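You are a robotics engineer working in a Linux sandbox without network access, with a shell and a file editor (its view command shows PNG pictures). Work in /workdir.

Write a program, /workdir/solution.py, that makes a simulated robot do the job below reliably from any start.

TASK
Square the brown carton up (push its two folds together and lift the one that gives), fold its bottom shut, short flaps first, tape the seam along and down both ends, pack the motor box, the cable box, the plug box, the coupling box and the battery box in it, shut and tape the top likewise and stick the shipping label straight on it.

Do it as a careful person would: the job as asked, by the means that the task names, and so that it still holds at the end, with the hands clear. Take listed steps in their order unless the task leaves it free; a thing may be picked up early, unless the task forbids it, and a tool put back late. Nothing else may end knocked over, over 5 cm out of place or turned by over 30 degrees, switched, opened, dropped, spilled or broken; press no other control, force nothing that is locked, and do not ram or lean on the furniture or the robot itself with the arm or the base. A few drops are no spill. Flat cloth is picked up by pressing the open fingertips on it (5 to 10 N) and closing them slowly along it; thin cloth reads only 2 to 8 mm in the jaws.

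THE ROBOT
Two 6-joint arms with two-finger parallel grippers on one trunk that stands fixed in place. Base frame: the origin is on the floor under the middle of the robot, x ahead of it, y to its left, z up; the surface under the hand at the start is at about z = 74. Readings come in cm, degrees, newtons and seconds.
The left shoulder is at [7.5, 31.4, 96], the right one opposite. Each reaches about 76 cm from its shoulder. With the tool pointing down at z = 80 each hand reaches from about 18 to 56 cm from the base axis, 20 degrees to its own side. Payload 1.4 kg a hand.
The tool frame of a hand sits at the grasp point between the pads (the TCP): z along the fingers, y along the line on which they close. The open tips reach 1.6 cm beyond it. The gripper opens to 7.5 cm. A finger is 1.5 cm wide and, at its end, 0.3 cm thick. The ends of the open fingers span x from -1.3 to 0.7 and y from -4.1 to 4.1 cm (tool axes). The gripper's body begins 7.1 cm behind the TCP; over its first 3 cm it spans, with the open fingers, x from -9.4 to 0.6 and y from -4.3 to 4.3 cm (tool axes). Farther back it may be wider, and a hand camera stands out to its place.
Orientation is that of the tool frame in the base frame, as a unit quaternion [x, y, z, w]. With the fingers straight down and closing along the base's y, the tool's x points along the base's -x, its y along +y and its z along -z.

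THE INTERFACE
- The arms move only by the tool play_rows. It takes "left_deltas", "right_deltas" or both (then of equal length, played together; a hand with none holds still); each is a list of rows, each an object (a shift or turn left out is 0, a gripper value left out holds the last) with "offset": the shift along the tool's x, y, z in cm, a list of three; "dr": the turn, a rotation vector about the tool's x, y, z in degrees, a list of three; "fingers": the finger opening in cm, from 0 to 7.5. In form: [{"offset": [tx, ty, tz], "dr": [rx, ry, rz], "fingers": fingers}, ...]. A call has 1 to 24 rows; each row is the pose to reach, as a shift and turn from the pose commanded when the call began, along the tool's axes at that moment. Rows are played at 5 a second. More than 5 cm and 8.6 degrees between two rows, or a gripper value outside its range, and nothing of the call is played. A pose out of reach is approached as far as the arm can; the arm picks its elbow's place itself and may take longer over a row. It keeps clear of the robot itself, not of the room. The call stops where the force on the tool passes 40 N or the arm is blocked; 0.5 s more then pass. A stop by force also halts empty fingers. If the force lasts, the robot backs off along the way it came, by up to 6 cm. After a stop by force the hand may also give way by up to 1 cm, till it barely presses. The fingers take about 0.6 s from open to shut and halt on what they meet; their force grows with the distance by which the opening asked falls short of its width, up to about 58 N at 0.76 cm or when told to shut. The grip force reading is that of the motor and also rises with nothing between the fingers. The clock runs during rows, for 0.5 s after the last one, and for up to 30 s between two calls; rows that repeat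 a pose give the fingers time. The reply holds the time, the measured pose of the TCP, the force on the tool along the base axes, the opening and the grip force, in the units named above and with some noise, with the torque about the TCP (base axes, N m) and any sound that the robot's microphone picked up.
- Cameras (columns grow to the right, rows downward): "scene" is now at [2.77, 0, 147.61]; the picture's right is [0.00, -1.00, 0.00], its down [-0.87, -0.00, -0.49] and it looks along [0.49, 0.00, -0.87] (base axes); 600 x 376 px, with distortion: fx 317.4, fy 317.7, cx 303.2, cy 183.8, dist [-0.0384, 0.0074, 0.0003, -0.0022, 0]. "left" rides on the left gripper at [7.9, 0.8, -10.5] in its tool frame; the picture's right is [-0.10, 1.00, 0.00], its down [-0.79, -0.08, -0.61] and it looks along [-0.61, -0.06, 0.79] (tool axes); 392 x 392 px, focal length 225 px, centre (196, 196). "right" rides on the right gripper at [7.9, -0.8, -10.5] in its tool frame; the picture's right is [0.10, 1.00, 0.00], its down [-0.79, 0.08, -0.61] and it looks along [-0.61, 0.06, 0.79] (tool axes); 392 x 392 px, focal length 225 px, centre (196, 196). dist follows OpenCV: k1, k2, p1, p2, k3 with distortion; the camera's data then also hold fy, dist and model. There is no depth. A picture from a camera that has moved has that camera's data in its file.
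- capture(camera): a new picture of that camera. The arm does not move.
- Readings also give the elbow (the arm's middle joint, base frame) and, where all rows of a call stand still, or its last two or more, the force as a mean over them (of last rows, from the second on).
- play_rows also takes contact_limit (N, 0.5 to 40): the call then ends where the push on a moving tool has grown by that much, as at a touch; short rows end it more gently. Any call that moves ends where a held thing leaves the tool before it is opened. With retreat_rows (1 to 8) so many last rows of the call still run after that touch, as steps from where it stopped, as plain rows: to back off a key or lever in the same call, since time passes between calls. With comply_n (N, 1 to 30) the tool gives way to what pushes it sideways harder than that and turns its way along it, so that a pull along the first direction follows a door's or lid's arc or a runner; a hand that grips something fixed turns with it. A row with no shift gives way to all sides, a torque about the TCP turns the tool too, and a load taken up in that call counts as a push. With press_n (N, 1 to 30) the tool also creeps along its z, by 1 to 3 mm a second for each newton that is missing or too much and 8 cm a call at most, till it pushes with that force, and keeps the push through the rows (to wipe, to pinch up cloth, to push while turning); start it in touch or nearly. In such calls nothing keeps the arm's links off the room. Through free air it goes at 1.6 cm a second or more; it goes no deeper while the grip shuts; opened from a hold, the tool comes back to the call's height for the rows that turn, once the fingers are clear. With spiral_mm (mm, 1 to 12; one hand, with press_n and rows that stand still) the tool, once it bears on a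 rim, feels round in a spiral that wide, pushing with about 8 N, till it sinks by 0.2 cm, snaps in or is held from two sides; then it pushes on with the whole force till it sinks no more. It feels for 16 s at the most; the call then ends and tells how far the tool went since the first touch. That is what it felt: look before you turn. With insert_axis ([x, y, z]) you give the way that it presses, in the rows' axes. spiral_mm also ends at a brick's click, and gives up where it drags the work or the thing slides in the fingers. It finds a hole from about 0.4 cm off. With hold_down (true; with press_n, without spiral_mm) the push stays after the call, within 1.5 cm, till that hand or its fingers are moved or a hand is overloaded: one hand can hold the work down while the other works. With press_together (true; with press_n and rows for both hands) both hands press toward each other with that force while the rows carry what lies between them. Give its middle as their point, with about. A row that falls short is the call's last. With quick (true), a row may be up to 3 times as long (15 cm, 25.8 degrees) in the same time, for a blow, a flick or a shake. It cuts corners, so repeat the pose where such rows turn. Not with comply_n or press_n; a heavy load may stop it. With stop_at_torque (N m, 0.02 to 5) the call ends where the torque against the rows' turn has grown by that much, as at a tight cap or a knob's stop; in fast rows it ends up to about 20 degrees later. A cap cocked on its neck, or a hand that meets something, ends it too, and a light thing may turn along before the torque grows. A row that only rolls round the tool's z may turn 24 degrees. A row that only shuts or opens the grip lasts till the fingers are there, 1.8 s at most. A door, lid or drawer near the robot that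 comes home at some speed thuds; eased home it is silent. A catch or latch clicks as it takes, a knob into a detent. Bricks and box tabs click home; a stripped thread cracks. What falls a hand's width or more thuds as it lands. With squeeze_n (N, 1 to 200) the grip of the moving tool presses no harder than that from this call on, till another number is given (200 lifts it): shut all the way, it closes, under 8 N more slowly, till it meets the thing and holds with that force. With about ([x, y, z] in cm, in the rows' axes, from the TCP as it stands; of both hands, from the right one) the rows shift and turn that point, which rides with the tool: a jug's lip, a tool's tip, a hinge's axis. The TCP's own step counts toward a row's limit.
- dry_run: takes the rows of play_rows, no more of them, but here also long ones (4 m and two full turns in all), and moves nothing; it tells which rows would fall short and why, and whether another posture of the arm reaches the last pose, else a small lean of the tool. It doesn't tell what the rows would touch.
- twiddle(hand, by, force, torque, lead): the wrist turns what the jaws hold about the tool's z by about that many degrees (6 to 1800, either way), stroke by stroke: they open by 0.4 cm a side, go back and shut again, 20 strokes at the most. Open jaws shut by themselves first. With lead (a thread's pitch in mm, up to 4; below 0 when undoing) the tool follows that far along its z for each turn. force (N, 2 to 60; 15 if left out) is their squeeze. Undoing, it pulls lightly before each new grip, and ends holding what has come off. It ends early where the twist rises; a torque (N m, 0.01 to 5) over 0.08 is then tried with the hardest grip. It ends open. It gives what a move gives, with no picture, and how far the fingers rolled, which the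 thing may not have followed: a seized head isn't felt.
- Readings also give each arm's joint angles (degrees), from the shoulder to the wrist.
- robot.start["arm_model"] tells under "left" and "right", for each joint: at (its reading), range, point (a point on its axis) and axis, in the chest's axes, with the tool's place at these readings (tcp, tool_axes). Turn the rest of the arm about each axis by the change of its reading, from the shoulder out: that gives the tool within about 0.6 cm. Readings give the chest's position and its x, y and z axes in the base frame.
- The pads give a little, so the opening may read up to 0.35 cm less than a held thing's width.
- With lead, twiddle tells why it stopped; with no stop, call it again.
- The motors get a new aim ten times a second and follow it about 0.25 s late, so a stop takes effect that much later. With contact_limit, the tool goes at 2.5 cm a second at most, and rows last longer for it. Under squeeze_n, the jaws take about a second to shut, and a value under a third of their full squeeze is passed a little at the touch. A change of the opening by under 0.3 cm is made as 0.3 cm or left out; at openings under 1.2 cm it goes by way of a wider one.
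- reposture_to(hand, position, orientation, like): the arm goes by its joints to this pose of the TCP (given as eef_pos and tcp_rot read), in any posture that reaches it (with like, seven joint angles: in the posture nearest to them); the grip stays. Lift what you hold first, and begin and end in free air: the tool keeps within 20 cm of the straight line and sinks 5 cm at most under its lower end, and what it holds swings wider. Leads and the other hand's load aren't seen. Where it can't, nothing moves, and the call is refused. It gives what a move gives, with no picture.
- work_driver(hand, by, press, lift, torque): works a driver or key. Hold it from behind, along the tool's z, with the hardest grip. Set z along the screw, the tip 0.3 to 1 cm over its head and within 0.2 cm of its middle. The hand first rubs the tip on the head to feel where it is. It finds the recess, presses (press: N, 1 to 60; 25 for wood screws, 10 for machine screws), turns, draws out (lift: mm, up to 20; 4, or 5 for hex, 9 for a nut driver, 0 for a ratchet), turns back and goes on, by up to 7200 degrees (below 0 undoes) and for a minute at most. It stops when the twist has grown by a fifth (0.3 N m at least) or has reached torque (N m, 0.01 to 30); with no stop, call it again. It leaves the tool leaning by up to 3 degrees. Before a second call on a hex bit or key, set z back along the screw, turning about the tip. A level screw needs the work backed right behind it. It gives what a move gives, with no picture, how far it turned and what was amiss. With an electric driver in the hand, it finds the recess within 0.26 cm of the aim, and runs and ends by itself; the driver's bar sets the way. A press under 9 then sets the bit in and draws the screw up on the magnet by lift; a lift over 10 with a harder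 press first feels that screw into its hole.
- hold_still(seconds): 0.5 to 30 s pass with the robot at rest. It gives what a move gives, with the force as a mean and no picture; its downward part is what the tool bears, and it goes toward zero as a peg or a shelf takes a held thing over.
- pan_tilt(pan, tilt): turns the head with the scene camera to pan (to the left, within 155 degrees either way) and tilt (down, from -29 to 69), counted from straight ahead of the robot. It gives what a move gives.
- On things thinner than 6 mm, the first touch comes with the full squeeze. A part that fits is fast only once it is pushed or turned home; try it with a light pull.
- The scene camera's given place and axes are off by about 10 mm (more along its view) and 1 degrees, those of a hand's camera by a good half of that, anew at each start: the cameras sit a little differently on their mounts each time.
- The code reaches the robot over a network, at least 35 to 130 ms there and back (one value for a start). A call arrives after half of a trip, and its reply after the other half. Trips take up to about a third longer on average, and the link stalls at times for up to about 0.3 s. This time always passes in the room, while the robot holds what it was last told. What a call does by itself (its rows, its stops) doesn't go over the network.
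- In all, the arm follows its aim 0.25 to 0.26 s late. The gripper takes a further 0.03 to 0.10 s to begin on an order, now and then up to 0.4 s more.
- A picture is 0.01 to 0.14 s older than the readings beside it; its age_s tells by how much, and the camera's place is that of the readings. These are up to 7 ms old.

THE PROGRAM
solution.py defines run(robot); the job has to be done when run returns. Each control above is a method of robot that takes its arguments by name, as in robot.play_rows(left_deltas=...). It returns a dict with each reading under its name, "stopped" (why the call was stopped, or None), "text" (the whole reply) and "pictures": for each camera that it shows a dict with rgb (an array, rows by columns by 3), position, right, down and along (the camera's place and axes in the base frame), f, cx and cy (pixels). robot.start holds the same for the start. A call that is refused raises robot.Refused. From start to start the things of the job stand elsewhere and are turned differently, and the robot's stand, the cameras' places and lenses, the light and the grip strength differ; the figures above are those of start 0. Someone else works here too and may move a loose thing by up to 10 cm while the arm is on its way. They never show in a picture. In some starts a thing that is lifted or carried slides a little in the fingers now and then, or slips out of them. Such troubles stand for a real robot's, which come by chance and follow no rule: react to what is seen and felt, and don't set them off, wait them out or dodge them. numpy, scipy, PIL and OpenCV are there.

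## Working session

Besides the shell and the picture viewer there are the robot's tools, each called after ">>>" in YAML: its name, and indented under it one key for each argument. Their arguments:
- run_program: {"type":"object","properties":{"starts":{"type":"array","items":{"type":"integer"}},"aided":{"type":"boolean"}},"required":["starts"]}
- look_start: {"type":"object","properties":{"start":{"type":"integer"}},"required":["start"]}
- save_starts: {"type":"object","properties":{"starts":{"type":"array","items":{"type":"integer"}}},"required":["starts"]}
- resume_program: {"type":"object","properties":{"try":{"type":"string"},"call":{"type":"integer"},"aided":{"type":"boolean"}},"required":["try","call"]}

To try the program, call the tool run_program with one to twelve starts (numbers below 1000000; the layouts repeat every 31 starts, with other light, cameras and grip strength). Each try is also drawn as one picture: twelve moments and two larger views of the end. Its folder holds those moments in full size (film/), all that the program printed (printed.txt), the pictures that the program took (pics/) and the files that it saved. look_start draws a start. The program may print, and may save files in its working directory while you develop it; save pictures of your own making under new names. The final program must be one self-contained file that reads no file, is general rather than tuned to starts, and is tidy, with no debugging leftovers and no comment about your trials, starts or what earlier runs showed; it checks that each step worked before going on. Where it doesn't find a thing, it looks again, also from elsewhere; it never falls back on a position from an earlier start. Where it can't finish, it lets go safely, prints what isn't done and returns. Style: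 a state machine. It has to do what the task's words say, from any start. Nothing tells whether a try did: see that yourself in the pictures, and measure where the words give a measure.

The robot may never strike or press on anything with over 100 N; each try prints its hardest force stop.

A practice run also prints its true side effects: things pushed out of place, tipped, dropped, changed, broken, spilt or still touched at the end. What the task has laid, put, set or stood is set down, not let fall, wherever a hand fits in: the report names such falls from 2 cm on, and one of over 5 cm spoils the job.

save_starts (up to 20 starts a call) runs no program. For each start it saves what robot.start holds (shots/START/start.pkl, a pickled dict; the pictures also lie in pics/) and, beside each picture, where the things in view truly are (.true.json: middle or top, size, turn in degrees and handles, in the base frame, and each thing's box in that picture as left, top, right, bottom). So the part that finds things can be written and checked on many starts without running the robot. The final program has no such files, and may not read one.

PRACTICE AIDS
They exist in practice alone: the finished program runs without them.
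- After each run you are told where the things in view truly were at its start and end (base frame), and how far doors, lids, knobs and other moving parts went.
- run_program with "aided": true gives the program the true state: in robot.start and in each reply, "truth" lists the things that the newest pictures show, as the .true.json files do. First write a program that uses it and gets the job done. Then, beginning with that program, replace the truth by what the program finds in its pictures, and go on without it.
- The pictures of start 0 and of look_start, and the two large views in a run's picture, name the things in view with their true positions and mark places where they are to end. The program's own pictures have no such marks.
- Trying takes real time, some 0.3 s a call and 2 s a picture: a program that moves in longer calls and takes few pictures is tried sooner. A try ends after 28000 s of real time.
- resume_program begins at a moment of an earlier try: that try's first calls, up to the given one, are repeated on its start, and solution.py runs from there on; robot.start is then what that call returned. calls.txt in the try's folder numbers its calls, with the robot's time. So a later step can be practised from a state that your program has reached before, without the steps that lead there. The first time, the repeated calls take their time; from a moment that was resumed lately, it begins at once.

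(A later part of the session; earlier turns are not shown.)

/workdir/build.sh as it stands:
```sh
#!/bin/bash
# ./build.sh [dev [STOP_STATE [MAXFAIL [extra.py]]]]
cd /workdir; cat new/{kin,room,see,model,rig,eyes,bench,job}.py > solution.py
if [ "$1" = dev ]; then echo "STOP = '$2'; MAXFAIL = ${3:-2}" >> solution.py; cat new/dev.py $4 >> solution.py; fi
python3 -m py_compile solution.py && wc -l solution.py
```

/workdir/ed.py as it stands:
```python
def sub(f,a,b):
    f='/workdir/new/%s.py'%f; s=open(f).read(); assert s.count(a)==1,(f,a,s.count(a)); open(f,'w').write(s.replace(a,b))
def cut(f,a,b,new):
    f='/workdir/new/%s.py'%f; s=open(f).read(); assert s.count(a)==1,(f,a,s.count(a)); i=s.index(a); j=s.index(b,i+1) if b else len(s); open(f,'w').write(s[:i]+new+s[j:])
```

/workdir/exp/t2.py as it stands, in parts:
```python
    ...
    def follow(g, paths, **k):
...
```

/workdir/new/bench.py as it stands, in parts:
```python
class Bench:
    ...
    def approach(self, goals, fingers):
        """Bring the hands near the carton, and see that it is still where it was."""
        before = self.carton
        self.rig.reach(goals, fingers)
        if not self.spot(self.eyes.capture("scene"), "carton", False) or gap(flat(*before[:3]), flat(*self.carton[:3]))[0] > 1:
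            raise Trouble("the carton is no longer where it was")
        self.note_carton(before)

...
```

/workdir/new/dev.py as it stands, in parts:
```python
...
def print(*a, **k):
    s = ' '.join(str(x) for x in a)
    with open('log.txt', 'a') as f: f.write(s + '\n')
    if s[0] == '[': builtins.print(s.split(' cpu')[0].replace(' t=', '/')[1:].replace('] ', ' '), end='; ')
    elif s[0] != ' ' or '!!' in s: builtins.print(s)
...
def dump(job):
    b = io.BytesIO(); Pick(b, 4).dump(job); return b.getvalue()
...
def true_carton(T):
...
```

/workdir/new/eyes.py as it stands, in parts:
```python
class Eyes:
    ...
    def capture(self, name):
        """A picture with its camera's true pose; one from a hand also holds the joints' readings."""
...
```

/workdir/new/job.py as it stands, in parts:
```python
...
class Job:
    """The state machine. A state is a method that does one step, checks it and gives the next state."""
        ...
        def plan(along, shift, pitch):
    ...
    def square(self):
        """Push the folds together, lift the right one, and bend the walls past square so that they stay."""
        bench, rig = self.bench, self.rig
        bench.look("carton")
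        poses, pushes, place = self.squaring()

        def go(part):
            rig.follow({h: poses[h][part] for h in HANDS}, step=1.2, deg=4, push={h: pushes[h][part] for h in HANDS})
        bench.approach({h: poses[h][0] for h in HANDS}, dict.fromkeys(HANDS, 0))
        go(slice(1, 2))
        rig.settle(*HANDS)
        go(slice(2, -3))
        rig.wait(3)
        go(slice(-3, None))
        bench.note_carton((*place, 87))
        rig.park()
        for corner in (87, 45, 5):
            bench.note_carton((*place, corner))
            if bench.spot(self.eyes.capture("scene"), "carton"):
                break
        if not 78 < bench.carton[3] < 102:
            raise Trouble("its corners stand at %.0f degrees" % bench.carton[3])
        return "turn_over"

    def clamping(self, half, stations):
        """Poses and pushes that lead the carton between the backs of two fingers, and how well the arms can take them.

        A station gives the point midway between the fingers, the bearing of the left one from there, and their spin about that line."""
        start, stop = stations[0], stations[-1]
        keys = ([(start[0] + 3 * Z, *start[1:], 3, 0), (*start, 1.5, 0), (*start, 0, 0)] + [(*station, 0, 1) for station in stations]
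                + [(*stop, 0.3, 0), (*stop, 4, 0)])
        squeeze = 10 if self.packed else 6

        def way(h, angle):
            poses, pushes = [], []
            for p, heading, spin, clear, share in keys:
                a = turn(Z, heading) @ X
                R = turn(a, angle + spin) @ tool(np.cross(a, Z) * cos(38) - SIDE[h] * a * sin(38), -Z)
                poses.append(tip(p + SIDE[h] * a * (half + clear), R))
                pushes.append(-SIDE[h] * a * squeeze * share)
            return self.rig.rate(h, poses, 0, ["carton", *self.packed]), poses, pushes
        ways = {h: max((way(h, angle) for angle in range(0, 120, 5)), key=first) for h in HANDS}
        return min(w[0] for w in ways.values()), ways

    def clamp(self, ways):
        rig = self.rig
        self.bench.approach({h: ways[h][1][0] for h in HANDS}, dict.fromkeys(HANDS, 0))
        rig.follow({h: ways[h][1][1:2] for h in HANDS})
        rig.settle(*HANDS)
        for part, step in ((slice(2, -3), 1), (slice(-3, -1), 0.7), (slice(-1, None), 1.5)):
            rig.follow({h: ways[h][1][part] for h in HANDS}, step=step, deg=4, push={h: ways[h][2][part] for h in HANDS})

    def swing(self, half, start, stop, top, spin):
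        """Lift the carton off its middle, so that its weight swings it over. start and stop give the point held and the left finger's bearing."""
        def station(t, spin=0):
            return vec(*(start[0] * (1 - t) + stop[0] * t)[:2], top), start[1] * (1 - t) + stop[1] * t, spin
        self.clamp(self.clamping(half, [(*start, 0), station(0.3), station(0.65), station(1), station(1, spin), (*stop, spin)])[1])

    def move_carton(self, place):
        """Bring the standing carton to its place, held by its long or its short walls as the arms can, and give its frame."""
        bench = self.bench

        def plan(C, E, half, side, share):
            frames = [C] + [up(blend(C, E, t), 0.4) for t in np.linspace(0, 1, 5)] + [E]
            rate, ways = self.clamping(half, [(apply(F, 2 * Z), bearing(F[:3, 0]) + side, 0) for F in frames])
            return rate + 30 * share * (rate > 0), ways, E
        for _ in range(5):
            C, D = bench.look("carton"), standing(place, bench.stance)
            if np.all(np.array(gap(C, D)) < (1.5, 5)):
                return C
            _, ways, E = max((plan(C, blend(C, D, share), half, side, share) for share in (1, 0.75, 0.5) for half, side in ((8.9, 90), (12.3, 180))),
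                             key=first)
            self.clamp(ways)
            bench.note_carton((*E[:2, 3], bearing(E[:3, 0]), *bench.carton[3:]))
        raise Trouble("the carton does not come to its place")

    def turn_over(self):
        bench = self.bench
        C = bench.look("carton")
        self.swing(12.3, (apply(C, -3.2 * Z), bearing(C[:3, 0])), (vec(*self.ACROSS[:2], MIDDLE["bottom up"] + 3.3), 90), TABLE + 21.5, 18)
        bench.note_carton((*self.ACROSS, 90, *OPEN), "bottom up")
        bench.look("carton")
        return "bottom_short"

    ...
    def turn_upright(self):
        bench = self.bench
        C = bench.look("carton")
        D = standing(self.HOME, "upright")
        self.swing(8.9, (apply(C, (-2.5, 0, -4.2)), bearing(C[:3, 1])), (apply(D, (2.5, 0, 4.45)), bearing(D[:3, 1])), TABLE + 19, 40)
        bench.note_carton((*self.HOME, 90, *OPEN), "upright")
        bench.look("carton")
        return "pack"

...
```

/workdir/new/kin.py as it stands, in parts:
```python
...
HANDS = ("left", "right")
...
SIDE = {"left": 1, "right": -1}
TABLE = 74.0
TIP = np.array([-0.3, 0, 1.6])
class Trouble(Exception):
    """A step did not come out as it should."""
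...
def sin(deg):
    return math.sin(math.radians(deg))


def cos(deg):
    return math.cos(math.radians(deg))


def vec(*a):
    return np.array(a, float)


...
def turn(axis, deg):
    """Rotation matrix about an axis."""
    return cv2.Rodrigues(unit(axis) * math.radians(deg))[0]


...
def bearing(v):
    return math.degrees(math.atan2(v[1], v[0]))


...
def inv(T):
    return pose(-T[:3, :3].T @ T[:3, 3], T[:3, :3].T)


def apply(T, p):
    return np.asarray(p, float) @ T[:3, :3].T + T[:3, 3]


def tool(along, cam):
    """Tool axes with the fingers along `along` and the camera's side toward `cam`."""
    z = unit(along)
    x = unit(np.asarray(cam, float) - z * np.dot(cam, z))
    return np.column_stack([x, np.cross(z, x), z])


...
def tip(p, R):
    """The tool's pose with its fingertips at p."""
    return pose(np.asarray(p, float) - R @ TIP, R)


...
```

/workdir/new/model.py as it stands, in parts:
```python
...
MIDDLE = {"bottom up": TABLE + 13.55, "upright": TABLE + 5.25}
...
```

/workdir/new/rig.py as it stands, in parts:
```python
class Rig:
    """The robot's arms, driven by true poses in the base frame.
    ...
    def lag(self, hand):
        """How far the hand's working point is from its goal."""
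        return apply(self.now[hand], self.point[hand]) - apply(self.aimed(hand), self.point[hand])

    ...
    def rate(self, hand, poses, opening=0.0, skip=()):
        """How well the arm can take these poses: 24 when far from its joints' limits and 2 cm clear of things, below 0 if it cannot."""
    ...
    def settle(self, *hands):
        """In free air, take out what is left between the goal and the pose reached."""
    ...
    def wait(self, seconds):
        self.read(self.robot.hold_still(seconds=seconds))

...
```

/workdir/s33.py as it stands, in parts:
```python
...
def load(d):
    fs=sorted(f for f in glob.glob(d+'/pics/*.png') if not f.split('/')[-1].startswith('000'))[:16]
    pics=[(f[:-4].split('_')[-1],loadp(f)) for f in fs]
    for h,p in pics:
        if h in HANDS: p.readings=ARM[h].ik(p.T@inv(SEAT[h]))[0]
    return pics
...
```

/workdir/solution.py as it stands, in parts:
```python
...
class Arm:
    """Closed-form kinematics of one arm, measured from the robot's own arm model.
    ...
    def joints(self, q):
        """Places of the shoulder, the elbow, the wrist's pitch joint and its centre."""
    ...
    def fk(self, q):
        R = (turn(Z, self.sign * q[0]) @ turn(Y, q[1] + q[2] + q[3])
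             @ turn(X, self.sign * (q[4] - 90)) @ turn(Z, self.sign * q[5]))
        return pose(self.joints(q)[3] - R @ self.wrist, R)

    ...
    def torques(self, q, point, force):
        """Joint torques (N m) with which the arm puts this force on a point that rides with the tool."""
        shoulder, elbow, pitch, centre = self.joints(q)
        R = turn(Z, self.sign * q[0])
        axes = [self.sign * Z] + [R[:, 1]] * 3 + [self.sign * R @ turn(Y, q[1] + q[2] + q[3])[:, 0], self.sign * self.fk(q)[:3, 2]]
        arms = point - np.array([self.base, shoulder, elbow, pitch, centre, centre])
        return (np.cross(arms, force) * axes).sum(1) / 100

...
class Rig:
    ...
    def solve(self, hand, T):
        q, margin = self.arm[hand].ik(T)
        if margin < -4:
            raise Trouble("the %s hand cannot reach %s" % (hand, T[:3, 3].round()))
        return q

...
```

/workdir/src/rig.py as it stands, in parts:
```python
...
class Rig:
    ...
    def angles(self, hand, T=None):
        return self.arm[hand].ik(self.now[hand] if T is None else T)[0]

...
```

```bash
cd /workdir; cat ed.py; cat > /tmp/e.py <<'EOF'
from ed import *
sub('job', """        go(slice(2, -3))
        rig.wait(3)""", """        go(slice(2, 4), 0.3)
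        go(slice(4, -3))
        rig.wait(3)""")
sub('job', """        def go(part):
            rig.follow({h: poses[h][part] for h in HANDS}, step=1.2,""", """        def go(part, step=1.2):
            rig.follow({h: poses[h][part] for h in HANDS}, step=step,""")
cut('job', "    def clamping(", "    def move_carton(", '''    def clamping(self, half, stations):
        """Poses and pushes that lead the carton between the backs of two fingers, and how well the arms can take them.

        A station gives the point midway between the fingers and the bearing of the left one from there.
        Each finger touches with one corner of its tip, so that the carton is free to swing."""
        start, stop = stations[0], stations[-1]
        keys = ([(start[0] + 3 * Z, start[1], 3, 0), (*start, 1.5, 0), (*start, 0, 0)] + [(*station, 0, 1) for station in stations]
                + [(*stop, 0.3, 0), (*stop, 4, 0)])
        squeeze = 10 if self.packed else 7

        def way(h, angle):
            poses, pushes = [], []
            for p, heading, clear, share in keys:
                a = turn(Z, heading) @ X
                out = SIDE[h] * a
                R = turn(a, angle) @ tool(np.cross(a, Z) * cos(38) - out * sin(38), -Z - 0.15 * out)
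                poses.append(tip(p + out * (half + clear) - 0.55 * R[:, 0], R))
                pushes.append(-out * squeeze * share)
            return self.rig.rate(h, poses, 0, ["carton", *self.packed]), poses, pushes
        ways = {h: max((way(h, angle) for angle in range(0, 160, 5)), key=first) for h in HANDS}
        return min(w[0] for w in ways.values()), ways

    def clamp(self, rate, ways):
        rig = self.rig
        if rate < -15:
            raise Trouble("the hands cannot get at the carton's sides")
        self.bench.approach({h: ways[h][1][0] for h in HANDS}, dict.fromkeys(HANDS, 0))
        rig.follow({h: ways[h][1][1:2] for h in HANDS})
        rig.settle(*HANDS)
        for part, step in ((slice(2, 4), 0.5), (slice(4, -2), 0.9), (slice(-2, None), 1.5)):
            rig.follow({h: ways[h][1][part] for h in HANDS}, step=step, deg=4, push={h: ways[h][2][part] for h in HANDS})

    def swing(self, half, start, stop, foot, tilt, ahead):
        """Lift the carton off its middle, so that its weight swings it over, and tip it down over the edge that hangs lowest.

        start and stop are stations. That edge ends foot behind the point held; it is first put down farther ahead than that."""
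        way, height = turn(Z, stop[1] - 90) @ X, stop[0][2] - TABLE
        arc = [stop[0] + way * (ahead - foot + foot * cos(t) - height * sin(t)) + Z * (foot * sin(t) + height * (cos(t) - 1) + 0.1)
               for t in np.linspace(tilt, 0, 6)]
        top = vec(*start[0][:2], TABLE + 20)
        rise = [(start[0] * (1 - t) + top * t, start[1]) for t in (0, 0.5, 1)] + [(vec(*arc[0][:2], TABLE + 20), stop[1])]
        self.clamp(*self.clamping(half, rise + [(p, stop[1]) for p in arc] + [stop]))

''')
sub('job', """            rate, ways = self.clamping(half, [(apply(F, 2 * Z), bearing(F[:3, 0]) + side, 0) for F in frames])
            return rate + 30 * share * (rate > 0), ways, E""", """            clamping = self.clamping(half, [(apply(F, 2 * Z), bearing(F[:3, 0]) + side) for F in frames])
            return clamping[0] + 30 * share * (clamping[0] > 0), clamping, E""")
sub('job', "_, ways, E = max((plan(", "_, clamping, E = max((plan(")
sub('job', "self.clamp(ways)", "self.clamp(*clamping)")
sub('job', """self.swing(12.3, (apply(C, -3.2 * Z), bearing(C[:3, 0])), (vec(*self.ACROSS[:2], MIDDLE["bottom up"] + 3.3), 90), TABLE + 21.5, 18)""",
 """self.swing(12.4, (apply(C, -2.9 * Z), bearing(C[:3, 0])), (vec(*self.ACROSS[:2], MIDDLE["bottom up"] + 2.9), 90), 8.7, 22, 0)""")
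sub('job', """self.swing(8.9, (apply(C, (-2.5, 0, -4.2)), bearing(C[:3, 1])), (apply(D, (2.5, 0, 4.45)), bearing(D[:3, 1])), TABLE + 19, 40)""",
 """self.swing(8.9, (apply(C, (-2, 0, -3.5)), bearing(C[:3, 1])), (apply(D, (2, 0, 3.5)), bearing(D[:3, 1])), 14.2, 55, 3)""")
EOF
python3 /tmp/e.py; cat >> new/dev.py <<'EOF'
_play = Rig.play
def play(g, commands, fingers=None, **o):
    _play(g, commands, fingers, **o)
    with open('moves.pkl', 'ab') as f:
        for h, c in commands.items(): pickle.dump(dict(n=g.robot.n, h=h, rows=np.array(c), motors=g.motors[h], goal=g.goal[h], angles=g.angles[h], slack=g.slack[h], trim=g.trim[h], push=g.push[h], load=g.load[h][0], lag=g.lag(h), F=g.robot.last[h + '_force']), f)
Rig.play = play
EOF
./build.sh; timeout 900 python3 dry.py 2>&1 | tail -30 | cut -c1-200
```

```text
def sub(f,a,b):
    f='/workdir/new/%s.py'%f; s=open(f).read(); assert s.count(a)==1,(f,a,s.count(a)); open(f,'w').write(s.replace(a,b))
def cut(f,a,b,new):
    f='/workdir/new/%s.py'%f; s=open(f).read(); assert s.count(a)==1,(f,a,s.count(a)); i=s.index(a); j=s.index(b,i+1) if b else len(s); open(f,'w').write(s[:i]+new+s[j:])
1747 solution.py
0 792s cpu 24  | mot cab bat plu  / mot cab plu cou bat  
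1 745s cpu 20  | cou cab  / mot cab plu cou bat  
2 806s cpu 23  | cab bat cou hook-plu plu  / mot cab plu cou bat  
3 859s cpu 26  | plu mot bat hook-cab hook-cou cou  / mot cab cab plu cou bat  
4 798s cpu 27  | cou bat plu cab  / mot cab plu cou bat  
5 772s cpu 24  | plu cou bat  / mot cab plu cou bat  
6 797s cpu 25  | mot cou bat plu  / mot cab plu cou bat  
7 431s cpu 15  | bat hook-plu hook-plu hook-cou cou  / mot cab   FAIL pack: the plug box cannot be got at
8 89s cpu 5  | mot plu hook-cab   FAIL clear: the cable box cannot be got at
9 800s cpu 25  | cou cab bat  / mot cab plu plu cou bat  
10 768s cpu 23  | cab cou bat  / mot cab plu cou bat  
11 117s cpu 7  | cou plu bat hook-cab   FAIL clear: the cable box cannot be got at
12 815s cpu 25 square(m1 c2.3 a18.9) | mot bat plu  / mot cab cab plu cou cou bat  
13 721s cpu 22  | bat  / mot cab plu cou bat  
14 68s cpu 3  | cou hook-plu   FAIL clear: the plug box cannot be got at
15 796s cpu 23 tape_bottom(m22 c-3.5 a0.4) tape_top(m22 c-3.5 a1.2) | cab plu  / mot mot cab plu cou bat bat  
16 794s cpu 20  | mot plu hook-bat bat  / mot cab plu cou bat  
17 765s cpu 17  | cou cab bat  / mot cab plu cou bat  
18 787s cpu 18  | mot plu hook-bat bat  / mot cab plu cou bat  
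19 763s cpu 14  | cou bat plu  / mot cab plu cou bat  
```

```bash
cd /workdir; cat > exp/t2.py <<'EOF'

_clamp = Job.clamp
def clamp(job, rate, ways):
    _f = Rig.follow
    def follow(g, paths, **k):
        n = len(paths['left'])
        for a, b in ([(0, 3), (3, 4), (4, n - 1), (n - 1, n)] if n > 9 else [(0, n)]):
            kk = dict(k)
            if 'push' in kk: kk['push'] = {h: p[a:b] for h, p in kk['push'].items()}
            _f(g, {h: p[a:b] for h, p in paths.items()}, **kk)
            job.eyes.capture('scene')
            F, th = true_carton(g.robot.truth)
            s = 'th%.0f ' % th
            if F is not None:
                s += ' '.join('%s' % apply(inv(F), apply(g.now[h], TIP + 0.55 * X)) for h in HANDS) + ' C%s z%s' % (F[:3, 3], (F[:3, 2] * 57.3).round())
            print('  ', g.robot.n, s, *[g.lag(h) for h in HANDS], *[vec(*g.robot.last[h + '_force']).round() for h in HANDS])
    Rig.follow = follow
    print('   clamp rate %.0f' % rate)
    try: _clamp(job, rate, ways)
    finally: Rig.follow = _f
Job.clamp = clamp
EOF
./build.sh dev pack 1 "exp/t1.py exp/t2.py"
```

```text
1911 solution.py
```

>>> resume_program:
  try: "071_start48"
  call: 127
  aided: true

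```text
start 48: the program ran to its end; ended at 508 s after 186 calls; force stops 0; side effects: none; picture: runs/074_start48/film.png
truly, at the start (base frame, cm): brown carton middle [39.0, 8.5, 74.2], turned -90.0 degrees; motor box middle [26.4, 36.3, 76.1], turned -177.0 degrees; brown carton inside top [34.5, 8.5, 82.8], turned -90.0 degrees; cable box middle [61.4, 12.4, 75.8], turned 146.0 degrees; plug box middle [38.8, 33.5, 75.6], turned -85.0 degrees; coupling box middle [60.5, 40.1, 76.0], turned -95.0 degrees; battery box middle [65.4, 28.4, 75.3], turned -27.0 degrees; shipping label middle [64.5, -33.0, 81.5], turned -90.0 degrees; brown carton back bottom flap middle [29.6, -8.5, 75.2], turned to 0.0 degrees (shut 90.0, open 0.0); brown carton front bottom flap middle [29.6, 8.5, 74.2], turned to 0.0 degrees (shut 90.0, open 0.0); brown carton left bottom flap middle [30.0, 12.0, 74.9], turned to 0.0 degrees (shut 90.0, open 0.0); brown carton back wall middle [39.0, -8.5, 75.2], turned to 178.0 degrees (shut 90.0, open 0.0); brown carton left wall middle [39.0, 12.0, 74.9], turned to 2.0 degrees (shut 90.0, open 0.0); brown carton left top flap middle [48.0, 12.0, 74.9], turned to 0.0 degrees (shut 90.0, open 0.0); brown carton back top flap middle [48.4, -8.5, 75.2], turned to 0.0 degrees (shut 90.0, open 0.0); brown carton front top flap middle [48.4, 8.5, 74.2], turned to 0.0 degrees (shut 90.0, open 0.0)
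truly, at the end (base frame, cm): brown carton middle [38.1, -7.1, 79.2], turned 140.0 degrees; motor box middle [26.4, 36.3, 76.1], turned -177.0 degrees; brown carton inside top [43.6, -0.5, 74.8], turned 140.0 degrees; cable box middle [40.8, 48.1, 75.8], turned -152.0 degrees; plug box middle [38.8, 33.5, 75.6], turned -85.0 degrees; coupling box middle [60.5, 40.1, 76.0], turned -95.0 degrees; battery box middle [51.2, 33.2, 75.3], turned -86.0 degrees; shipping label middle [64.5, -33.0, 81.5], turned -90.0 degrees; red tape gun middle [30.8, -39.6, 76.9], turned 34.0 degrees; brown carton right top flap middle [34.0, 7.6, 88.2], turned to 0.0 degrees (shut 90.0, open 0.0)
truly, parts that move: brown carton back bottom flap turns from 90 (shut) to 0 (open) degrees: 0 at the start, -1.5 to 90.3 on the way, 90.2 at the end; brown carton front bottom flap turns from 90 (shut) to 0 (open) degrees: 0 at the start, -1.5 to 90.4 on the way, 90.3 at the end; brown carton left bottom flap turns from 90 (shut) to 0 (open) degrees: 0 at the start, 0 to 158.4 on the way, 90 at the end; brown carton back wall turns from 90 (shut) to 0 (open) degrees: 178 at the start, 45 to 178 on the way, 92.2 at the end; brown carton left wall turns from 90 (shut) to 0 (open) degrees: 2 at the start, 2 to 135 on the way, 87.8 at the end; brown carton left top flap turns from 90 (shut) to 0 (open) degrees: 0 at the start, 0 to 0 on the way, 0 at the end; brown carton back top flap turns from 90 (shut) to 0 (open) degrees: 0 at the start, 0 to 4.7 on the way, 1.3 at the end; brown carton front top flap turns from 90 (shut) to 0 (open) degrees: 0 at the start, -3.4 to 3.2 on the way, -0.3 at the end
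128/200 square; 142/235 turn_over; 168/265 bottom_short; 180/290 bottom_long; 229/368 tape_bottom;    !! call 272 heard snap
288/473 turn_upright; 313/508 pack;
```

```bash
cd /workdir; cat > lg.sh <<'EOF'
#!/bin/bash
# lg.sh RUN [from-pattern]
grep -v "^   [0-9]*s \(moto\|cabl\|plug\|coup\|batt\|labe\|gun\)" runs/$1*/log.txt | sed -n "/${2:-.}/,\$p" | cut -c1-${3:-190}
EOF
chmod +x lg.sh; ./lg.sh 074
```

```text
[128 t=200] square cpu1
   129s carton [39  9  1  2]  q0.99
   141s carton [39  1  1 86]  q0.79
[142 t=235] turn_over cpu3
   143s carton [39  2  1 85]  q0.79
   clamp rate 24
   150 th86 [14.3 -0.2 -3.4] [-13.6  -0.8  -3.3] C[39.2  0.6 82.9] z[57.  1.  0.] [-0.3  0.2 -0.2] [-0.7  0.1 -0.8] [0. 1. 4.] [ 1. -3.  3.]
   155 th86 [12.5 -0.1 -3.3] [-12.1   0.   -2.9] C[39.3  0.5 82.9] z[57.  1.  0.] [-0.2 -0.2 -0.1] [-0.1  0.   0. ] [-4.  9.  2.] [-4. -9.  1.]
   157 th86 [12.4  0.  -3.5] [-12.    0.6  -3.5] C[34.8 -0.1 91. ] z[ -2.  -1. -57.] [ 0.3 -0.   0.3] [-0.2  0.3  0.7] [ 5.  8. -1.] [ 4. -5.  1.]
   159 th86 [12.5 -0.1 -3.5] [-12.    0.4  -3.5] C[34.8 -0.2 88.8] z[  1.   0. -57.] [ 0.1 -0.1 -0.3] [-0.6  0.2 -0.3] [1. 8. 2.] [ 1. -7.  3.]
   161 th86 [12.3 -0.1 -3.5] [-11.9   0.5  -3.4] C[42.  -0.3 87.6] z[  0.  -0. -57.] [ 0.4 -0.4  0.5] [0.1 0.2 0.4] [-8.  7.  1.] [-7. -6.  0.]
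   163 th86 [12.3 -0.1 -3.5] [-11.9   0.5  -3.4] C[42.1 -0.3 87.6] z[  0.  -0. -57.] [ 0.4 -0.4  0.7] [0.2 0.2 0.6] [-4.  6.  2.] [-6. -6.  2.]
   165 th86 [16.4 -0.2 -3.2] [-16.1   0.7  -3.5] C[42.1 -0.3 87.6] z[  0.  -0. -57.] [ 0.5 -0.2  0.4] [ 0.3 -0.   0.7] [ 2. -1. -3.] [ 3.  1. -3.]
   167s carton [ 42   0 -92  93   0   0   2   1] e[ 0.2  0.3 -0. ] 0 tilt0 th86  q0.74
[168 t=265] bottom_short cpu5
   169s carton [ 42   0 -92  94   0   0   2   1] e[ 0.2  0.2 -0. ] 1 tilt0 th86  q0.76
[180 t=290] bottom_long cpu6
   183s carton [ 42   0 -91  92   1  92   0  92]  q0.84
   clamp rate 24
   190 th88 [14.  -0.4 -1.8] [-13.8   0.1  -1.7] C[42.2 -0.3 87.6] z[  0.   0. -57.] [-0.3  0.1 -0.1] [-0.3 -0.2 -0.3] [0. 2. 4.] [ 1. -2.  3.]
   195 th88 [12.4 -0.  -1.9] [-12.    0.2  -2.4] C[42.5 -0.3 87.6] z[  0.   0. -57.] [ 0.1 -0.2 -0. ] [0.1 0.1 0.4] [-6.  9.  0.] [ -4. -10.   3.]
   197 th88 [12.6  0.2 -1.9] [-12.1   0.4  -2. ] C[43.1 -0.7 87.6] z[  0.  -0. -57.] [ 0.  -0.5 -0. ] [0.6 0.  0.1] [-4.  6.  4.] [-4. -4.  1.]
   199 th88 [16.3  0.3 -2.7] [-16.    0.4  -2.5] C[42.9 -0.5 87.6] z[  0.  -0. -57.] [ 0.  -0.6  0.8] [0.3 0.2 0.6] [ 1. -6.  1.] [-9.  3.  0.]
   201s carton [ 43   0 -46  93   0  92   0  84]  q0.83
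   clamp rate 24
   208 th88 [ 0.3 10.6 -1.2] [  0.1 -10.4  -1.4] C[42.9 -0.5 87.6] z[  0.  -0. -57.] [-0.1  0.1 -0.7] [-0.3 -0.1 -0.6] [11.  2. -2.] [-0.  2.  4.]
   213 th88 [ 0.3  8.7 -1.8] [-0.  -8.6 -2. ] C[43.  -0.5 87.6] z[  0.  -0. -57.] [-0.3 -0.2 -0.1] [0.1 0.1 0. ] [12.  4. -2.] [-9. -8. -2.]
   215 th88 [ 0.5  8.5 -1.8] [ 0.1 -8.5 -2. ] C[42.9 -0.7 87.6] z[  0.  -0. -57.] [-0.8 -0.7 -0.1] [ 0.1 -0.4  0.1] [7. 6. 1.] [-4. -5.  4.]
   217 th88 [-0.2 13.5 -2.4] [  0.2 -12.1  -2.6] C[42.8 -0.5 87.6] z[ -0.  -0. -57.] [ 0.3 -0.2  0.5] [0.1 0.2 0.6] [-8. -2.  0.] [3. 4. 0.]
   219s carton [ 43   0 -32  93  -1  93   0  85]  q0.84
[229 t=368] tape_bottom cpu12
   231s carton [ 43   0 -32  93  52  94  52  85]  q0.82
   233H gun(31 -40 36)e(0.3 -0.2 0.0 1) q0.73
   246 held gun [ 0.2  0.1 -0.2] [-0.5  0.7  0.2] q0.89
   249 aim [15.   0.  -5.3] [0. 0. 0.] read [14.7 -0.3 -6.3] true [15.   0.  -5.9] 92 F [ 9.  7. -1.] [] None
   252 aim [13.5  0.2 -1.2] [-6. -0.  1.] read [13.   0.2 -1.5] true [13.8  0.4 -1.1] 93 F [ 5. -0. -9.] ['rip, rip'] None
   254 aim [12.   0.1  1.6] [-0.5 -0.   0. ] read [11.4  0.2  1.6] true [11.7  0.5  1.8] 96 F [8. 7. 0.] [] None
   256 aim [ 2.  -0.   1.2] [-1. -0. -8.] read [ 1.4 -0.5  0.7] true [1.9 0.3 1.3] 101 F [4. 4. 5.] ['rip, rip, rip'] None
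   259 aim [-4.   0.3  1.2] [-1. -0. -8.] read [-4.7 -0.2  0.8] true [-4.4  0.5  1.3] 120 F [1. 5. 5.] ['rip, rip'] None
   261 aim [-10.5   0.4   1.1] [-1. -0. -7.] read [-10.6   0.1   0.9] true [-10.1   0.8   1.3] 149 F [ 3. -5.  2.] ['rip'] ([42.6, -0.3, 92.1], -33.0)
   265 aim [-11.5   0.3   1.1] [-1. -0. -6.] read [-11.7   0.2   0.9] true [-11.1   0.7   1.3] 151 F [ 5. -5.  1.] ['rip'] ([42.6, -0.3, 92.1], -33.0)
   267 aim [-13.    0.2   0.8] [-0.7 -0.  -3. ] read [-14.    0.3  -0.4] true [-13.8   1.   -0.5] 147 F [ 4. -5. -5.] [] ([42.6, -0.3, 92.1], -33.0)
   269 aim [-13.5   0.1  -1.6] [ 7.   0.  -0.5] read [-13.4  -0.4  -2.1] true [-13.6   0.6  -2.1] 148 F [-7.  0.  0.] ['rip'] ([42.6, -0.3, 92.1], -33.0)
   271 aim [-13.5   0.3  -5.5] [ 8.  0. -1.] read [-13.4  -0.4  -5.9] true [-13.6   0.7  -6.1] 148 F [-7. -0.  0.] ['rip'] ([42.6, -0.3, 92.1], -33.0)
   !! call 272 heard snap
   273 aim [-23.    0.5  -4. ] [0. 0. 0.] read [-23.2   0.8  -3.7] true [-23.4   1.5  -3.9] 120 F [-1. -1. -9.] ['snap'] ([42.6, -0.3, 92.1], -33.0)
   287s carton [ 43   0 -32  93  90  90  92  90]  q0.83
[288 t=473] turn_upright cpu17
   289s carton [ 43   0 -32  93  90  91  92  90]  q0.83
   clamp rate 24
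   296 th88 [ 2.3 10.5  3.6] [  1.6 -10.4   3.7] C[42.9 -0.5 87.6] z[ -0.  -0. -57.] [-0.1 -0.  -0.1] [ 0.1 -0.3 -0.2] [1. 1. 4.] [ 1. -2.  4.]
   300 th88 [2.6 8.7 4. ] [ 2.  -8.5  3.2] C[42.9 -0.4 87.6] z[ -0.  -0. -57.] [-0.4  0.  -0.4] [0.  0.4 0.4] [ 8.  7. -4.] [ -8. -10.  -0.]
   302 th88 [2.8 8.6 5.1] [ 2.3 -8.6  3.5] C[37.9  2.3 90.2] z[-39.  36.  22.] [-0.1 -0.3 -0.5] [-0.3  0.6  0.9] [10.  3. -2.] [ 0. -3.  0.]
   304 th88 [2.7 8.5 5.2] [ 2.3 -8.6  3.5] C[38.2  2.3 87.5] z[-40.  33.  24.] [-0.  -0.8  1.4] [-0.3  0.1  0.3] [4. 5. 6.] [-4. -6.  5.]
   306 th88 [1.3 8.6 5.2] [ 1.9 -8.4  3.4] C[45.6 -1.8 79.4] z[ 1.  1. 57.] [ 0.1 -0.6  1.6] [-0.5  0.7  0. ] [-3.  7.  6.] [-10.  -6.   2.]
   308 th88 [1.3 8.4 5.2] [ 1.9 -8.5  3.4] C[43.5 -0.3 79.5] z[ 1.  1. 57.] [ 0.5 -1.   1.7] [-0.3  0.6  0.3] [10.  1. -1.] [ 3. -2. -2.]
   310 th88 [ 0.2 12.8  4.1] [  2.8 -12.4   3.8] C[43.4 -0.2 79.2] z[ 0. -0. 57.] [ 0.1 -0.2  0.5] [-0.1  0.4  0.3] [-7.  0.  2.] [ 3.  3. -2.]
   312s carton [ 44   0 -39  88   1   1   3   2]  q0.79
[313 t=508] pack cpu20
```

```bash
cd /workdir; cat > mv.py <<'EOF'
import pickle,sys,glob,numpy as np
np.set_printoptions(precision=2,suppress=True,linewidth=170)
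def load(r):
    out=[]
    for p in glob.glob('runs/%s*/moves.pkl'%r):
        with open(p,'rb') as f:
            while True:
                try: out.append(pickle.load(f))
                except EOFError: break
    return out
if __name__=='__main__':
    M=load(sys.argv[1])
    for h in ('left','right'):
        m=[x for x in M if x['h']==h and not np.any(x['push']) and x['load']==0]
        E=np.array([x['rows'][-1]-x['motors'] for x in m]); S=np.array([x['slack'] for x in m])
        print(h,len(m))
        for j in range(6):
            a,b=E[S[:,j]>0.99,j],E[S[:,j]<-0.99,j]
            print(j,'+',len(a),np.percentile(a,(10,30,50,70,90)),'-',len(b),np.percentile(b,(10,30,50,70,90)))
EOF
python3 mv.py 074; python3 - <<'EOF'
import sys; sys.path.insert(0,'/workdir')
from mv import *
M=load('074')
np.set_printoptions(precision=1)
for x in M:
    if x['h']=='left' and 144<x['n']<215:
        r=x['rows']; v=(r[-1]-r[-2]) if len(r)>1 else r[-1]*0
        print(x['n'],len(r),'e',r[-1]-x['motors'],'sl',x['slack'],'v',v,'tr',x['trim'],'lag',x['lag'],'P%.0f'%np.linalg.norm(x['push']))
EOF
```

```text
left 52
0 + 29 [0.29 0.4  0.49 0.58 0.65] - 23 [-0.68 -0.5  -0.38 -0.35 -0.28]
1 + 31 [0.9  1.12 1.24 1.37 1.52] - 21 [-1.62 -1.48 -1.26 -1.03 -0.66]
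2 + 26 [0.33 0.55 0.67 0.8  1.05] - 24 [-1.82 -1.59 -1.47 -1.24 -1.14]
3 + 30 [0.68 0.88 0.97 1.36 1.7 ] - 22 [-1.42 -1.17 -0.94 -0.78 -0.5 ]
4 + 18 [0.65 0.85 0.94 0.96 1.08] - 34 [-1.51 -1.27 -1.13 -0.99 -0.66]
5 + 27 [0.53 0.76 0.81 0.88 0.99] - 25 [-1.2  -0.99 -0.87 -0.77 -0.51]
right 62
0 + 37 [0.31 0.45 0.52 0.64 0.85] - 21 [-0.47 -0.45 -0.36 -0.28 -0.22]
1 + 30 [0.48 0.63 0.71 0.9  1.07] - 32 [-1.28 -1.12 -0.93 -0.81 -0.67]
2 + 44 [0.51 0.63 0.69 0.87 0.94] - 17 [-1.68 -1.35 -1.22 -1.09 -0.97]
3 + 27 [0.66 0.89 1.03 1.24 1.86] - 34 [-1.92 -1.38 -1.15 -0.87 -0.7 ]
4 + 26 [0.76 0.9  1.01 1.19 1.25] - 32 [-1.4  -1.2  -1.03 -0.85 -0.81]
5 + 34 [0.66 0.82 0.95 1.04 1.27] - 23 [-1.19 -0.99 -0.89 -0.72 -0.51]
146 2 e [ 0.1  1.   0.4 -0.6 -1.  -1. ] sl [ 1.  1.  1. -1. -1. -1.] v [0. 0. 0. 0. 0. 0.] tr [ 0.   0.3  0.   0.  -0.2 -0.5] lag [-0.2 -0.1 -0.3] P0
147 2 e [ 0.2 -0.6 -1.1  0.7 -0.6  0.9] sl [ 1. -1. -1.  1. -1.  1.] v [0. 0. 0. 0. 0. 0.] tr [ 0.  -0.1 -0.3  0.3 -0.2 -0.1] lag [ 0.1 -0.2  0.6] P0
149 3 e [ 0.6  1.1  0.6 -2.   1.   0.8] sl [ 1.  1.  1. -1.  1.  1.] v [ 1.2  2.8  0.8 -4.1  0.8  1. ] tr [ 0.  -0.1 -0.3  0.3 -0.2 -0.1] lag [-0.3  0.2 -0.2] P0
151 2 e [ 0.5  0.9  0.6 -1.5  0.7  0.6] sl [ 1.  1.  1. -1.  1.  1.] v [0. 0. 0. 0. 0. 0.] tr [ 0.2 -0.  -0.2 -0.7 -0.  -0.1] lag [ 0.1  0.1 -0.1] P0
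154 6 e [ 1.6  0.8 -1.7 -2.9 -4.3  1.8] sl [ 1.   1.  -0.4 -1.   1.   1. ] v [ 0.5 -0.1 -0.2 -0.6 -1.8  0.4] tr [ 0.2 -0.  -0.2 -0.7 -0.  -0.1] lag [-0.2 -0.2 -0.1] P7
156 16 e [ 1.9 -1.3  0.5 -1.  -4.7  2.2] sl [ 1. -1.  1.  1.  1.  1.] v [ 0.9 -0.5  0.9  0.   0.1  0.1] tr [ 0.2 -0.  -0.2 -0.7 -0.  -0.1] lag [ 0.3 -0.   0.3] P7
158 2 e [ 1.7  0.3  0.4 -3.3 -4.7  2.1] sl [ 1.  1.  1. -1.  1.  1.] v [-0.   0.7  1.2 -1.9 -0.  -0. ] tr [ 0.2 -0.  -0.2 -0.7 -0.  -0.1] lag [ 0.1 -0.1 -0.3] P7
160 10 e [ 1.2  1.2 -1.5 -2.2 -6.8  0.5] sl [-1.  1. -1. -1. -1. -1.] v [-0.2  1.7 -1.  -0.5 -0.2 -0.2] tr [ 0.2 -0.  -0.2 -0.7 -0.  -0.1] lag [ 0.4 -0.4  0.5] P7
162 1 e [ 1.2  1.3 -0.8 -2.2 -6.7  0.8] sl [-1.   1.  -0.5 -1.  -1.  -1. ] v [ 0.  0.  0. -0.  0.  0.] tr [ 0.2 -0.  -0.2 -0.7 -0.  -0.1] lag [ 0.4 -0.4  0.7] P7
164 6 e [-0.5 -1.5 -0.3  1.3 -1.5 -1. ] sl [-1.  -1.  -0.4  1.  -1.  -1. ] v [-2.3 -0.1 -0.8  1.4 -1.6 -2.1] tr [ 0.2 -0.  -0.2 -0.7 -0.  -0.1] lag [ 0.5 -0.2  0.4] P0
166 15 e [-0.3 -1.  -1.6  1.   0.9 -0.5] sl [-1. -1. -1.  1.  1. -1.] v [0. 0. 0. 0. 0. 0.] tr [0. 0. 0. 0. 0. 0.] lag [-0.2 -0.1  0.1] P0
171 25 e [ 0.3  1.4 -1.4  0.8 -1.6 -1.3] sl [ 1.  1. -1.  1. -1. -1.] v [ 0.8  0.4 -0.4  0.2 -0.9 -1.4] tr [0. 0. 0. 0. 0. 0.] lag [-0.1  0.2  0. ] P0
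172 2 e [ 0.4  1.1 -1.2  0.6 -1.1 -0.8] sl [ 1.  1. -1.  1. -1. -1.] v [0. 0. 0. 0. 0. 0.] tr [ 0.1  0.2 -0.   0.  -0.4 -0.2] lag [-0.1 -0.   0. ] P0
176 25 e [-0.5  1.9  1.   2.8  4.3 -0.8] sl [ 1.   1.   0.5  1.   1.  -0.7] v [-0.1  0.3  1.   0.3  1.7 -1. ] tr [ 0.1  0.2 -0.   0.  -0.4 -0.2] lag [-0.1 -0.4  0.2] P3
178 9 e [-0.4 -1.2  0.4  1.3 -2.  -1. ] sl [-1. -1.  1.  1. -1. -1.] v [-1.5 -1.1  0.2  1.2 -2.9 -0.9] tr [ 0.1  0.2 -0.   0.  -0.4 -0.2] lag [-0.   0.  -0.2] P0
179 3 e [-0.3 -1.2 -1.7  1.5 -1.  -0.5] sl [-1. -1. -1.  1. -1. -1.] v [-0.9 -0.1 -2.7  3.6 -0.2 -1.1] tr [ 0.1  0.2 -0.   0.  -0.4 -0.2] lag [-0.  -0.2 -0.1] P0
182 25 e [-0.5 -1.3  0.8 -0.8  0.7  0.8] sl [-1. -1.  1. -1.  1.  1.] v [-1.  -0.3  0.5 -0.1  0.6  1. ] tr [0. 0. 0. 0. 0. 0.] lag [0.1 0.1 0. ] P0
184 17 e [ 0.6  0.7  0.8 -1.4 -0.8  1. ] sl [ 1.  1.  1. -1. -1.  1.] v [0. 0. 0. 0. 0. 0.] tr [0. 0. 0. 0. 0. 0.] lag [-0.1  0.2 -0.3] P0
185 2 e [ 0.9 -1.5  0.9 -1.  -0.5  0.9] sl [ 1. -1.  1. -1. -1.  1.] v [0. 0. 0. 0. 0. 0.] tr [ 0.3 -0.4  0.  -0.3  0.   0. ] lag [0.2 0.1 0.3] P0
186 2 e [ 0.7 -1.4  0.9  0.7  1.   0.9] sl [ 1. -1.  1.  1.  1.  1.] v [0. 0. 0. 0. 0. 0.] tr [ 0.6 -0.4  0.1 -0.   0.4  0. ] lag [-0.   0.   0.1] P0
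189 3 e [ 0.6  1.2  0.5 -1.4  1.   1. ] sl [ 1.  1.  1. -1.  1.  1.] v [ 0.9  1.1  1.3 -2.9  0.5  0.8] tr [ 0.6 -0.4  0.1 -0.   0.4  0. ] lag [-0.3  0.1 -0.1] P0
191 2 e [ 0.6  1.4 -1.5 -0.9 -1.1  0.6] sl [ 1.  1. -1. -1. -1.  1.] v [0. 0. 0. 0. 0. 0.] tr [ 0.6  0.  -0.3 -0.3  0.   0. ] lag [ 0.2 -0.1  0.3] P0
192 2 e [ 0.6  1.3 -1.5  1.  -0.5 -0.5] sl [ 1.  1. -1.  1. -1. -1.] v [0. 0. 0. 0. 0. 0.] tr [ 0.6  0.2 -0.3  0.1 -0.  -0.3] lag [-0.1 -0.2  0. ] P0
193 2 e [ 0.6  1.2 -1.5  0.9  0.9  0.8] sl [ 1.  1. -1.  1.  1.  1.] v [0. 0. 0. 0. 0. 0.] tr [ 0.6  0.2 -0.3  0.1  0.5  0.3] lag [-0.   0.  -0.2] P0
194 6 e [ 2.4  1.  -1.4 -2.3 -4.3  2.1] sl [ 1.  1. -1. -1.  1.  1.] v [ 0.6 -0.  -0.1 -0.4 -1.8  0.4] tr [ 0.6  0.2 -0.3  0.1  0.5  0.3] lag [ 0.1 -0.2 -0. ] P7
196 14 e [ 0.7  0.3 -0.7 -7.9 -0.1  2.6] sl [ 1.  1.  1. -1.  1.  1.] v [ 0.   2.9  2.8 -3.5  0.   0. ] tr [ 0.6  0.2 -0.3  0.1  0.5  0.3] lag [ 0.  -0.5 -0. ] P7
198 6 e [-0.7 -0.4  1.1  0.9 -1.1 -1.1] sl [-1. -1.  1.  1. -1. -1.] v [-0.5 -3.6  2.1  1.4 -0.4 -0.4] tr [ 0.6  0.2 -0.3  0.1  0.5  0.3] lag [ 0.  -0.6  0.8] P0
200 22 e [-0.5  1.  -1.6  0.9 -0.5 -0.8] sl [-1.  1. -1.  1. -1. -1.] v [0. 0. 0. 0. 0. 0.] tr [0. 0. 0. 0. 0. 0.] lag [ 0.1 -0.4 -0.2] P0
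202 22 e [ 0.3  2.  -2.1 -0.5 -1.5 -1.1] sl [ 1.  1. -1. -1. -1. -1.] v [ 1.   0.7 -0.7 -0.3 -1.1 -0.7] tr [0. 0. 0. 0. 0. 0.] lag [-0.   0.1  0.3] P0
203 2 e [ 0.4  1.5 -1.3  0.4 -1.4 -0.2] sl [ 1.  1. -1.  1. -1. -1.] v [0. 0. 0. 0. 0. 0.] tr [ 0.1  0.7 -0.7  0.4 -0.3 -0.1] lag [ 0.   0.1 -0. ] P0
207 3 e [ 0.4 -1.8  0.3 -0.8  1.   0.8] sl [ 1. -1.  1. -1.  1.  1.] v [ 0.5 -0.2  2.8 -3.6  0.8  1. ] tr [ 0.1  0.7 -0.7  0.4 -0.3 -0.1] lag [-0.1  0.1 -0.7] P0
209 2 e [ 0.5 -1.7  0.  -0.2  1.   0.3] sl [ 1. -1.  1. -1.  1.  1.] v [0. 0. 0. 0. 0. 0.] tr [ 0.2 -0.2 -0.5  0.3 -0.1 -0.1] lag [ 0.1  0.1 -0.1] P0
212 6 e [ 2.5 -1.5  0.9  2.9 -3.7  2. ] sl [ 1. -1.  1. -1.  1.  1.] v [ 0.8  0.1  0.3  1.3 -1.7  0.4] tr [ 0.2 -0.2 -0.5  0.3 -0.1 -0.1] lag [-0.3 -0.2 -0.1] P7
214 6 e [ 1.6  0.6  0.7  1.1 -3.3  2.1] sl [-1.   0.9  1.  -1.   1.   1. ] v [ 0.   3.   0.4 -0.8  0.   0. ] tr [ 0.2 -0.2 -0.5  0.3 -0.1 -0.1] lag [-0.8 -0.7 -0.1] P7
```

```bash
cd /workdir; cat > mv2.py <<'EOF'
import sys,pickle
from mv import *
import solution as S
st=pickle.load(open('shots/48/start.pkl','rb'))
for run in sys.argv[1:]:
  M=load(run)
  for h in ('left','right'):
    arm=S.Arm(st['arm_model'][h],np.array(st['chest position']))
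    m=[x for x in M if x['h']==h and not np.any(x['push']) and x['load']==0]
    E=np.array([x['rows'][-1]-x['motors'] for x in m]); SL=np.array([x['slack'] for x in m])
    V=np.array([x['rows'][-1]-x['rows'][max(-2,-len(x['rows']))] for x in m])
    T=np.array([arm.torques(q,S.apply(arm.fk(q),(-2,0,-11)),7.5*S.Z)+arm.torques(q,arm.joints(q)[1:3].mean(0),18*S.Z)*(0,1,1,0,0,0) for q in (x['angles'] for x in m)])
    for j in range(6):
        k=np.abs(SL[:,j])>0.99
        A=np.column_stack([SL[k,j],SL[k,j]*np.abs(T[k,j]),np.ones(k.sum()),T[k,j],V[k,j]])
        c=np.linalg.solve(A.T@A+0.05*np.eye(5),A.T@E[k,j]); B=A[:,[0,2]]; c0=np.linalg.lstsq(B,E[k,j],rcond=None)[0]
        print(run,h,j,k.sum(),'T',np.percentile(T[:,j],(10,90)),'c',c,'rms %.2f'%(A@c-E[k,j]).std(),'| plain',c0,'%.2f'%(B@c0-E[k,j]).std())
EOF
./build.sh; python3 mv2.py 074
```

```text
1747 solution.py
074 left 0 52 T [0. 0.] c [ 0.51  0.   -0.01  0.   -0.08] rms 0.16 | plain [0.46 0.02] 0.17
074 left 1 52 T [-8.23 -3.65] c [ 0.41  0.14 -0.02  0.01 -0.02] rms 0.24 | plain [1.22 0.02] 0.33
074 left 2 50 T [-4.53 -3.08] c [ 0.63  0.11 -0.28  0.02  0.01] rms 0.27 | plain [ 1.06 -0.39] 0.28
074 left 3 52 T [-0.51  0.02] c [0.69 0.41 0.15 0.31 0.21] rms 0.28 | plain [1.04 0.06] 0.42
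074 left 4 52 T [-0.26  0.  ] c [ 0.73  0.85 -0.01  0.5   0.24] rms 0.20 | plain [ 1.01 -0.12] 0.29
074 left 5 52 T [-0.   0.1] c [ 0.75  0.19  0.05 -1.    0.12] rms 0.22 | plain [ 0.82 -0.03] 0.24
074 right 0 58 T [0. 0.] c [ 0.47  0.    0.08  0.   -0.03] rms 0.17 | plain [0.46 0.09] 0.17
074 right 1 62 T [-6.48 -2.82] c [ 0.29  0.14 -0.1   0.01  0.01] rms 0.23 | plain [ 0.87 -0.11] 0.30
074 right 2 61 T [-4.47 -2.74] c [0.18 0.21 0.06 0.08 0.05] rms 0.20 | plain [ 1.   -0.26] 0.24
074 right 3 61 T [-0.67  0.02] c [ 0.85  0.36 -0.11 -0.27  0.24] rms 0.31 | plain [ 1.18 -0.04] 0.46
074 right 4 58 T [-0.28  0.08] c [0.84 0.51 0.14 1.35 0.24] rms 0.20 | plain [ 1.05 -0.03] 0.28
074 right 5 57 T [-0.    0.11] c [ 0.83 -0.36  0.15 -0.75  0.28] rms 0.19 | plain [0.91 0.04] 0.26
```

```bash
cd /workdir; python3 - <<'EOF'
import sys,pickle
from mv import *
import solution as S
st=pickle.load(open('shots/48/start.pkl','rb'))
M=load('074')
for h in ('right',):
    arm=S.Arm(st['arm_model'][h],np.array(st['chest position']))
    G=S.inv(S.Job.TAPING_GRIP)
    for x in M:
        if x['h']==h and x['load']>0 and not np.any(x['push']):
            q=x['angles']; own=arm.torques(q,S.apply(arm.fk(q),(-2,0,-11)),7.5*S.Z)+arm.torques(q,arm.joints(q)[1:3].mean(0),18*S.Z)*(0,1,1,0,0,0)
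            b=arm.torques(q,S.apply(arm.fk(q)@G,2.5*S.X),4.5*S.Z)
            e=x['rows'][-1]-x['motors']-b/S.Rig.STIFFNESS
            print(x['n'],len(x['rows']),e,x['slack'].round(1),(own+b).round(1),x['lag'])
EOF
```

```text
239 6 [-0.31 -0.97 -1.    1.36 -1.07 -0.81] [-1. -1. -1.  1. -1. -1.] [ 0.  -5.1 -3.6  0.  -1.   0. ] [0.2  0.11 0.22]
241 35 [ 0.4   1.49 -1.12 -1.82 -1.26  0.81] [ 1.  1. -1. -1. -1.  1.] [  0.  -10.6  -6.8  -1.5  -0.2  -0.1] [-0.22 -0.19  0.29]
242 2 [ 0.42  1.42 -0.62 -2.24 -0.92  0.6 ] [ 1.  1. -1. -1. -1.  1.] [  0.  -10.6  -6.8  -1.5  -0.2  -0.1] [-0.13  0.13  0.36]
243 2 [ 0.46  1.53  1.09 -0.91 -0.86 -1.14] [ 1.  1.  1. -1. -1. -1.] [  0.  -10.6  -6.9  -1.6  -0.2  -0.1] [0.41 0.11 0.21]
244 2 [ 0.5   1.6   0.58  1.7   1.11 -0.96] [ 1.  1.  1.  1.  1. -1.] [  0.  -10.6  -6.9  -1.6  -0.2  -0.1] [ 0.16 -0.13 -0.26]
248 3 [ 0.51 -2.18  1.75 -2.31  1.65  1.05] [ 1. -1.  1. -1.  1.  1.] [  0.  -10.3  -6.8  -1.6  -0.2  -0.1] [-0.41 -0.15 -1.02]
250 2 [ 0.56 -1.93  1.5  -1.57  1.06  0.51] [ 1. -1.  1. -1.  1.  1.] [  0.  -10.2  -6.9  -1.6  -0.2  -0.1] [ 0.04 -0.02 -0.03]
272 14 [-0.52 -1.52 -1.3   2.26 -1.29  1.46] [-1. -1. -1.  1. -1.  1.] [ 0.  -7.5 -6.6 -1.4  0.2 -0.4] [-0.06  0.35  0.33]
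277 39 [-0.53  0.51  1.02  1.04 -1.62  1.  ] [-1.  1.  1.  1. -1.  1.] [ 0.  -5.1 -3.4  0.1 -1.   0. ] [-0.05  0.09 -0.43]
278 4 [ 0.45  0.76  0.69 -1.34 -1.29  0.93] [ 1.  1.  1. -1. -1.  1.] [ 0.  -5.4 -2.6  0.  -1.   0. ] [-0.2 -0.  -0.3]
279 2 [ 0.5  -1.39  0.71 -0.56 -1.35  0.76] [ 1. -1.  1. -1. -1.  1.] [ 0.  -5.4 -2.7 -0.  -1.   0. ] [ 0.14 -0.32  0.08]
280 2 [ 0.48 -1.3   0.7   0.65 -1.44  0.82] [ 1. -1.  1.  1. -1.  1.] [ 0.  -5.4 -2.7  0.  -1.   0. ] [-0.11  0.07  0.03]
281 3 [ 0.48  1.13  0.46 -0.52 -0.59  0.69] [ 1.  1.  1. -1. -1.  1.] [ 0.  -5.5 -2.4  0.  -1.   0. ] [0.13 0.06 0.38]
```

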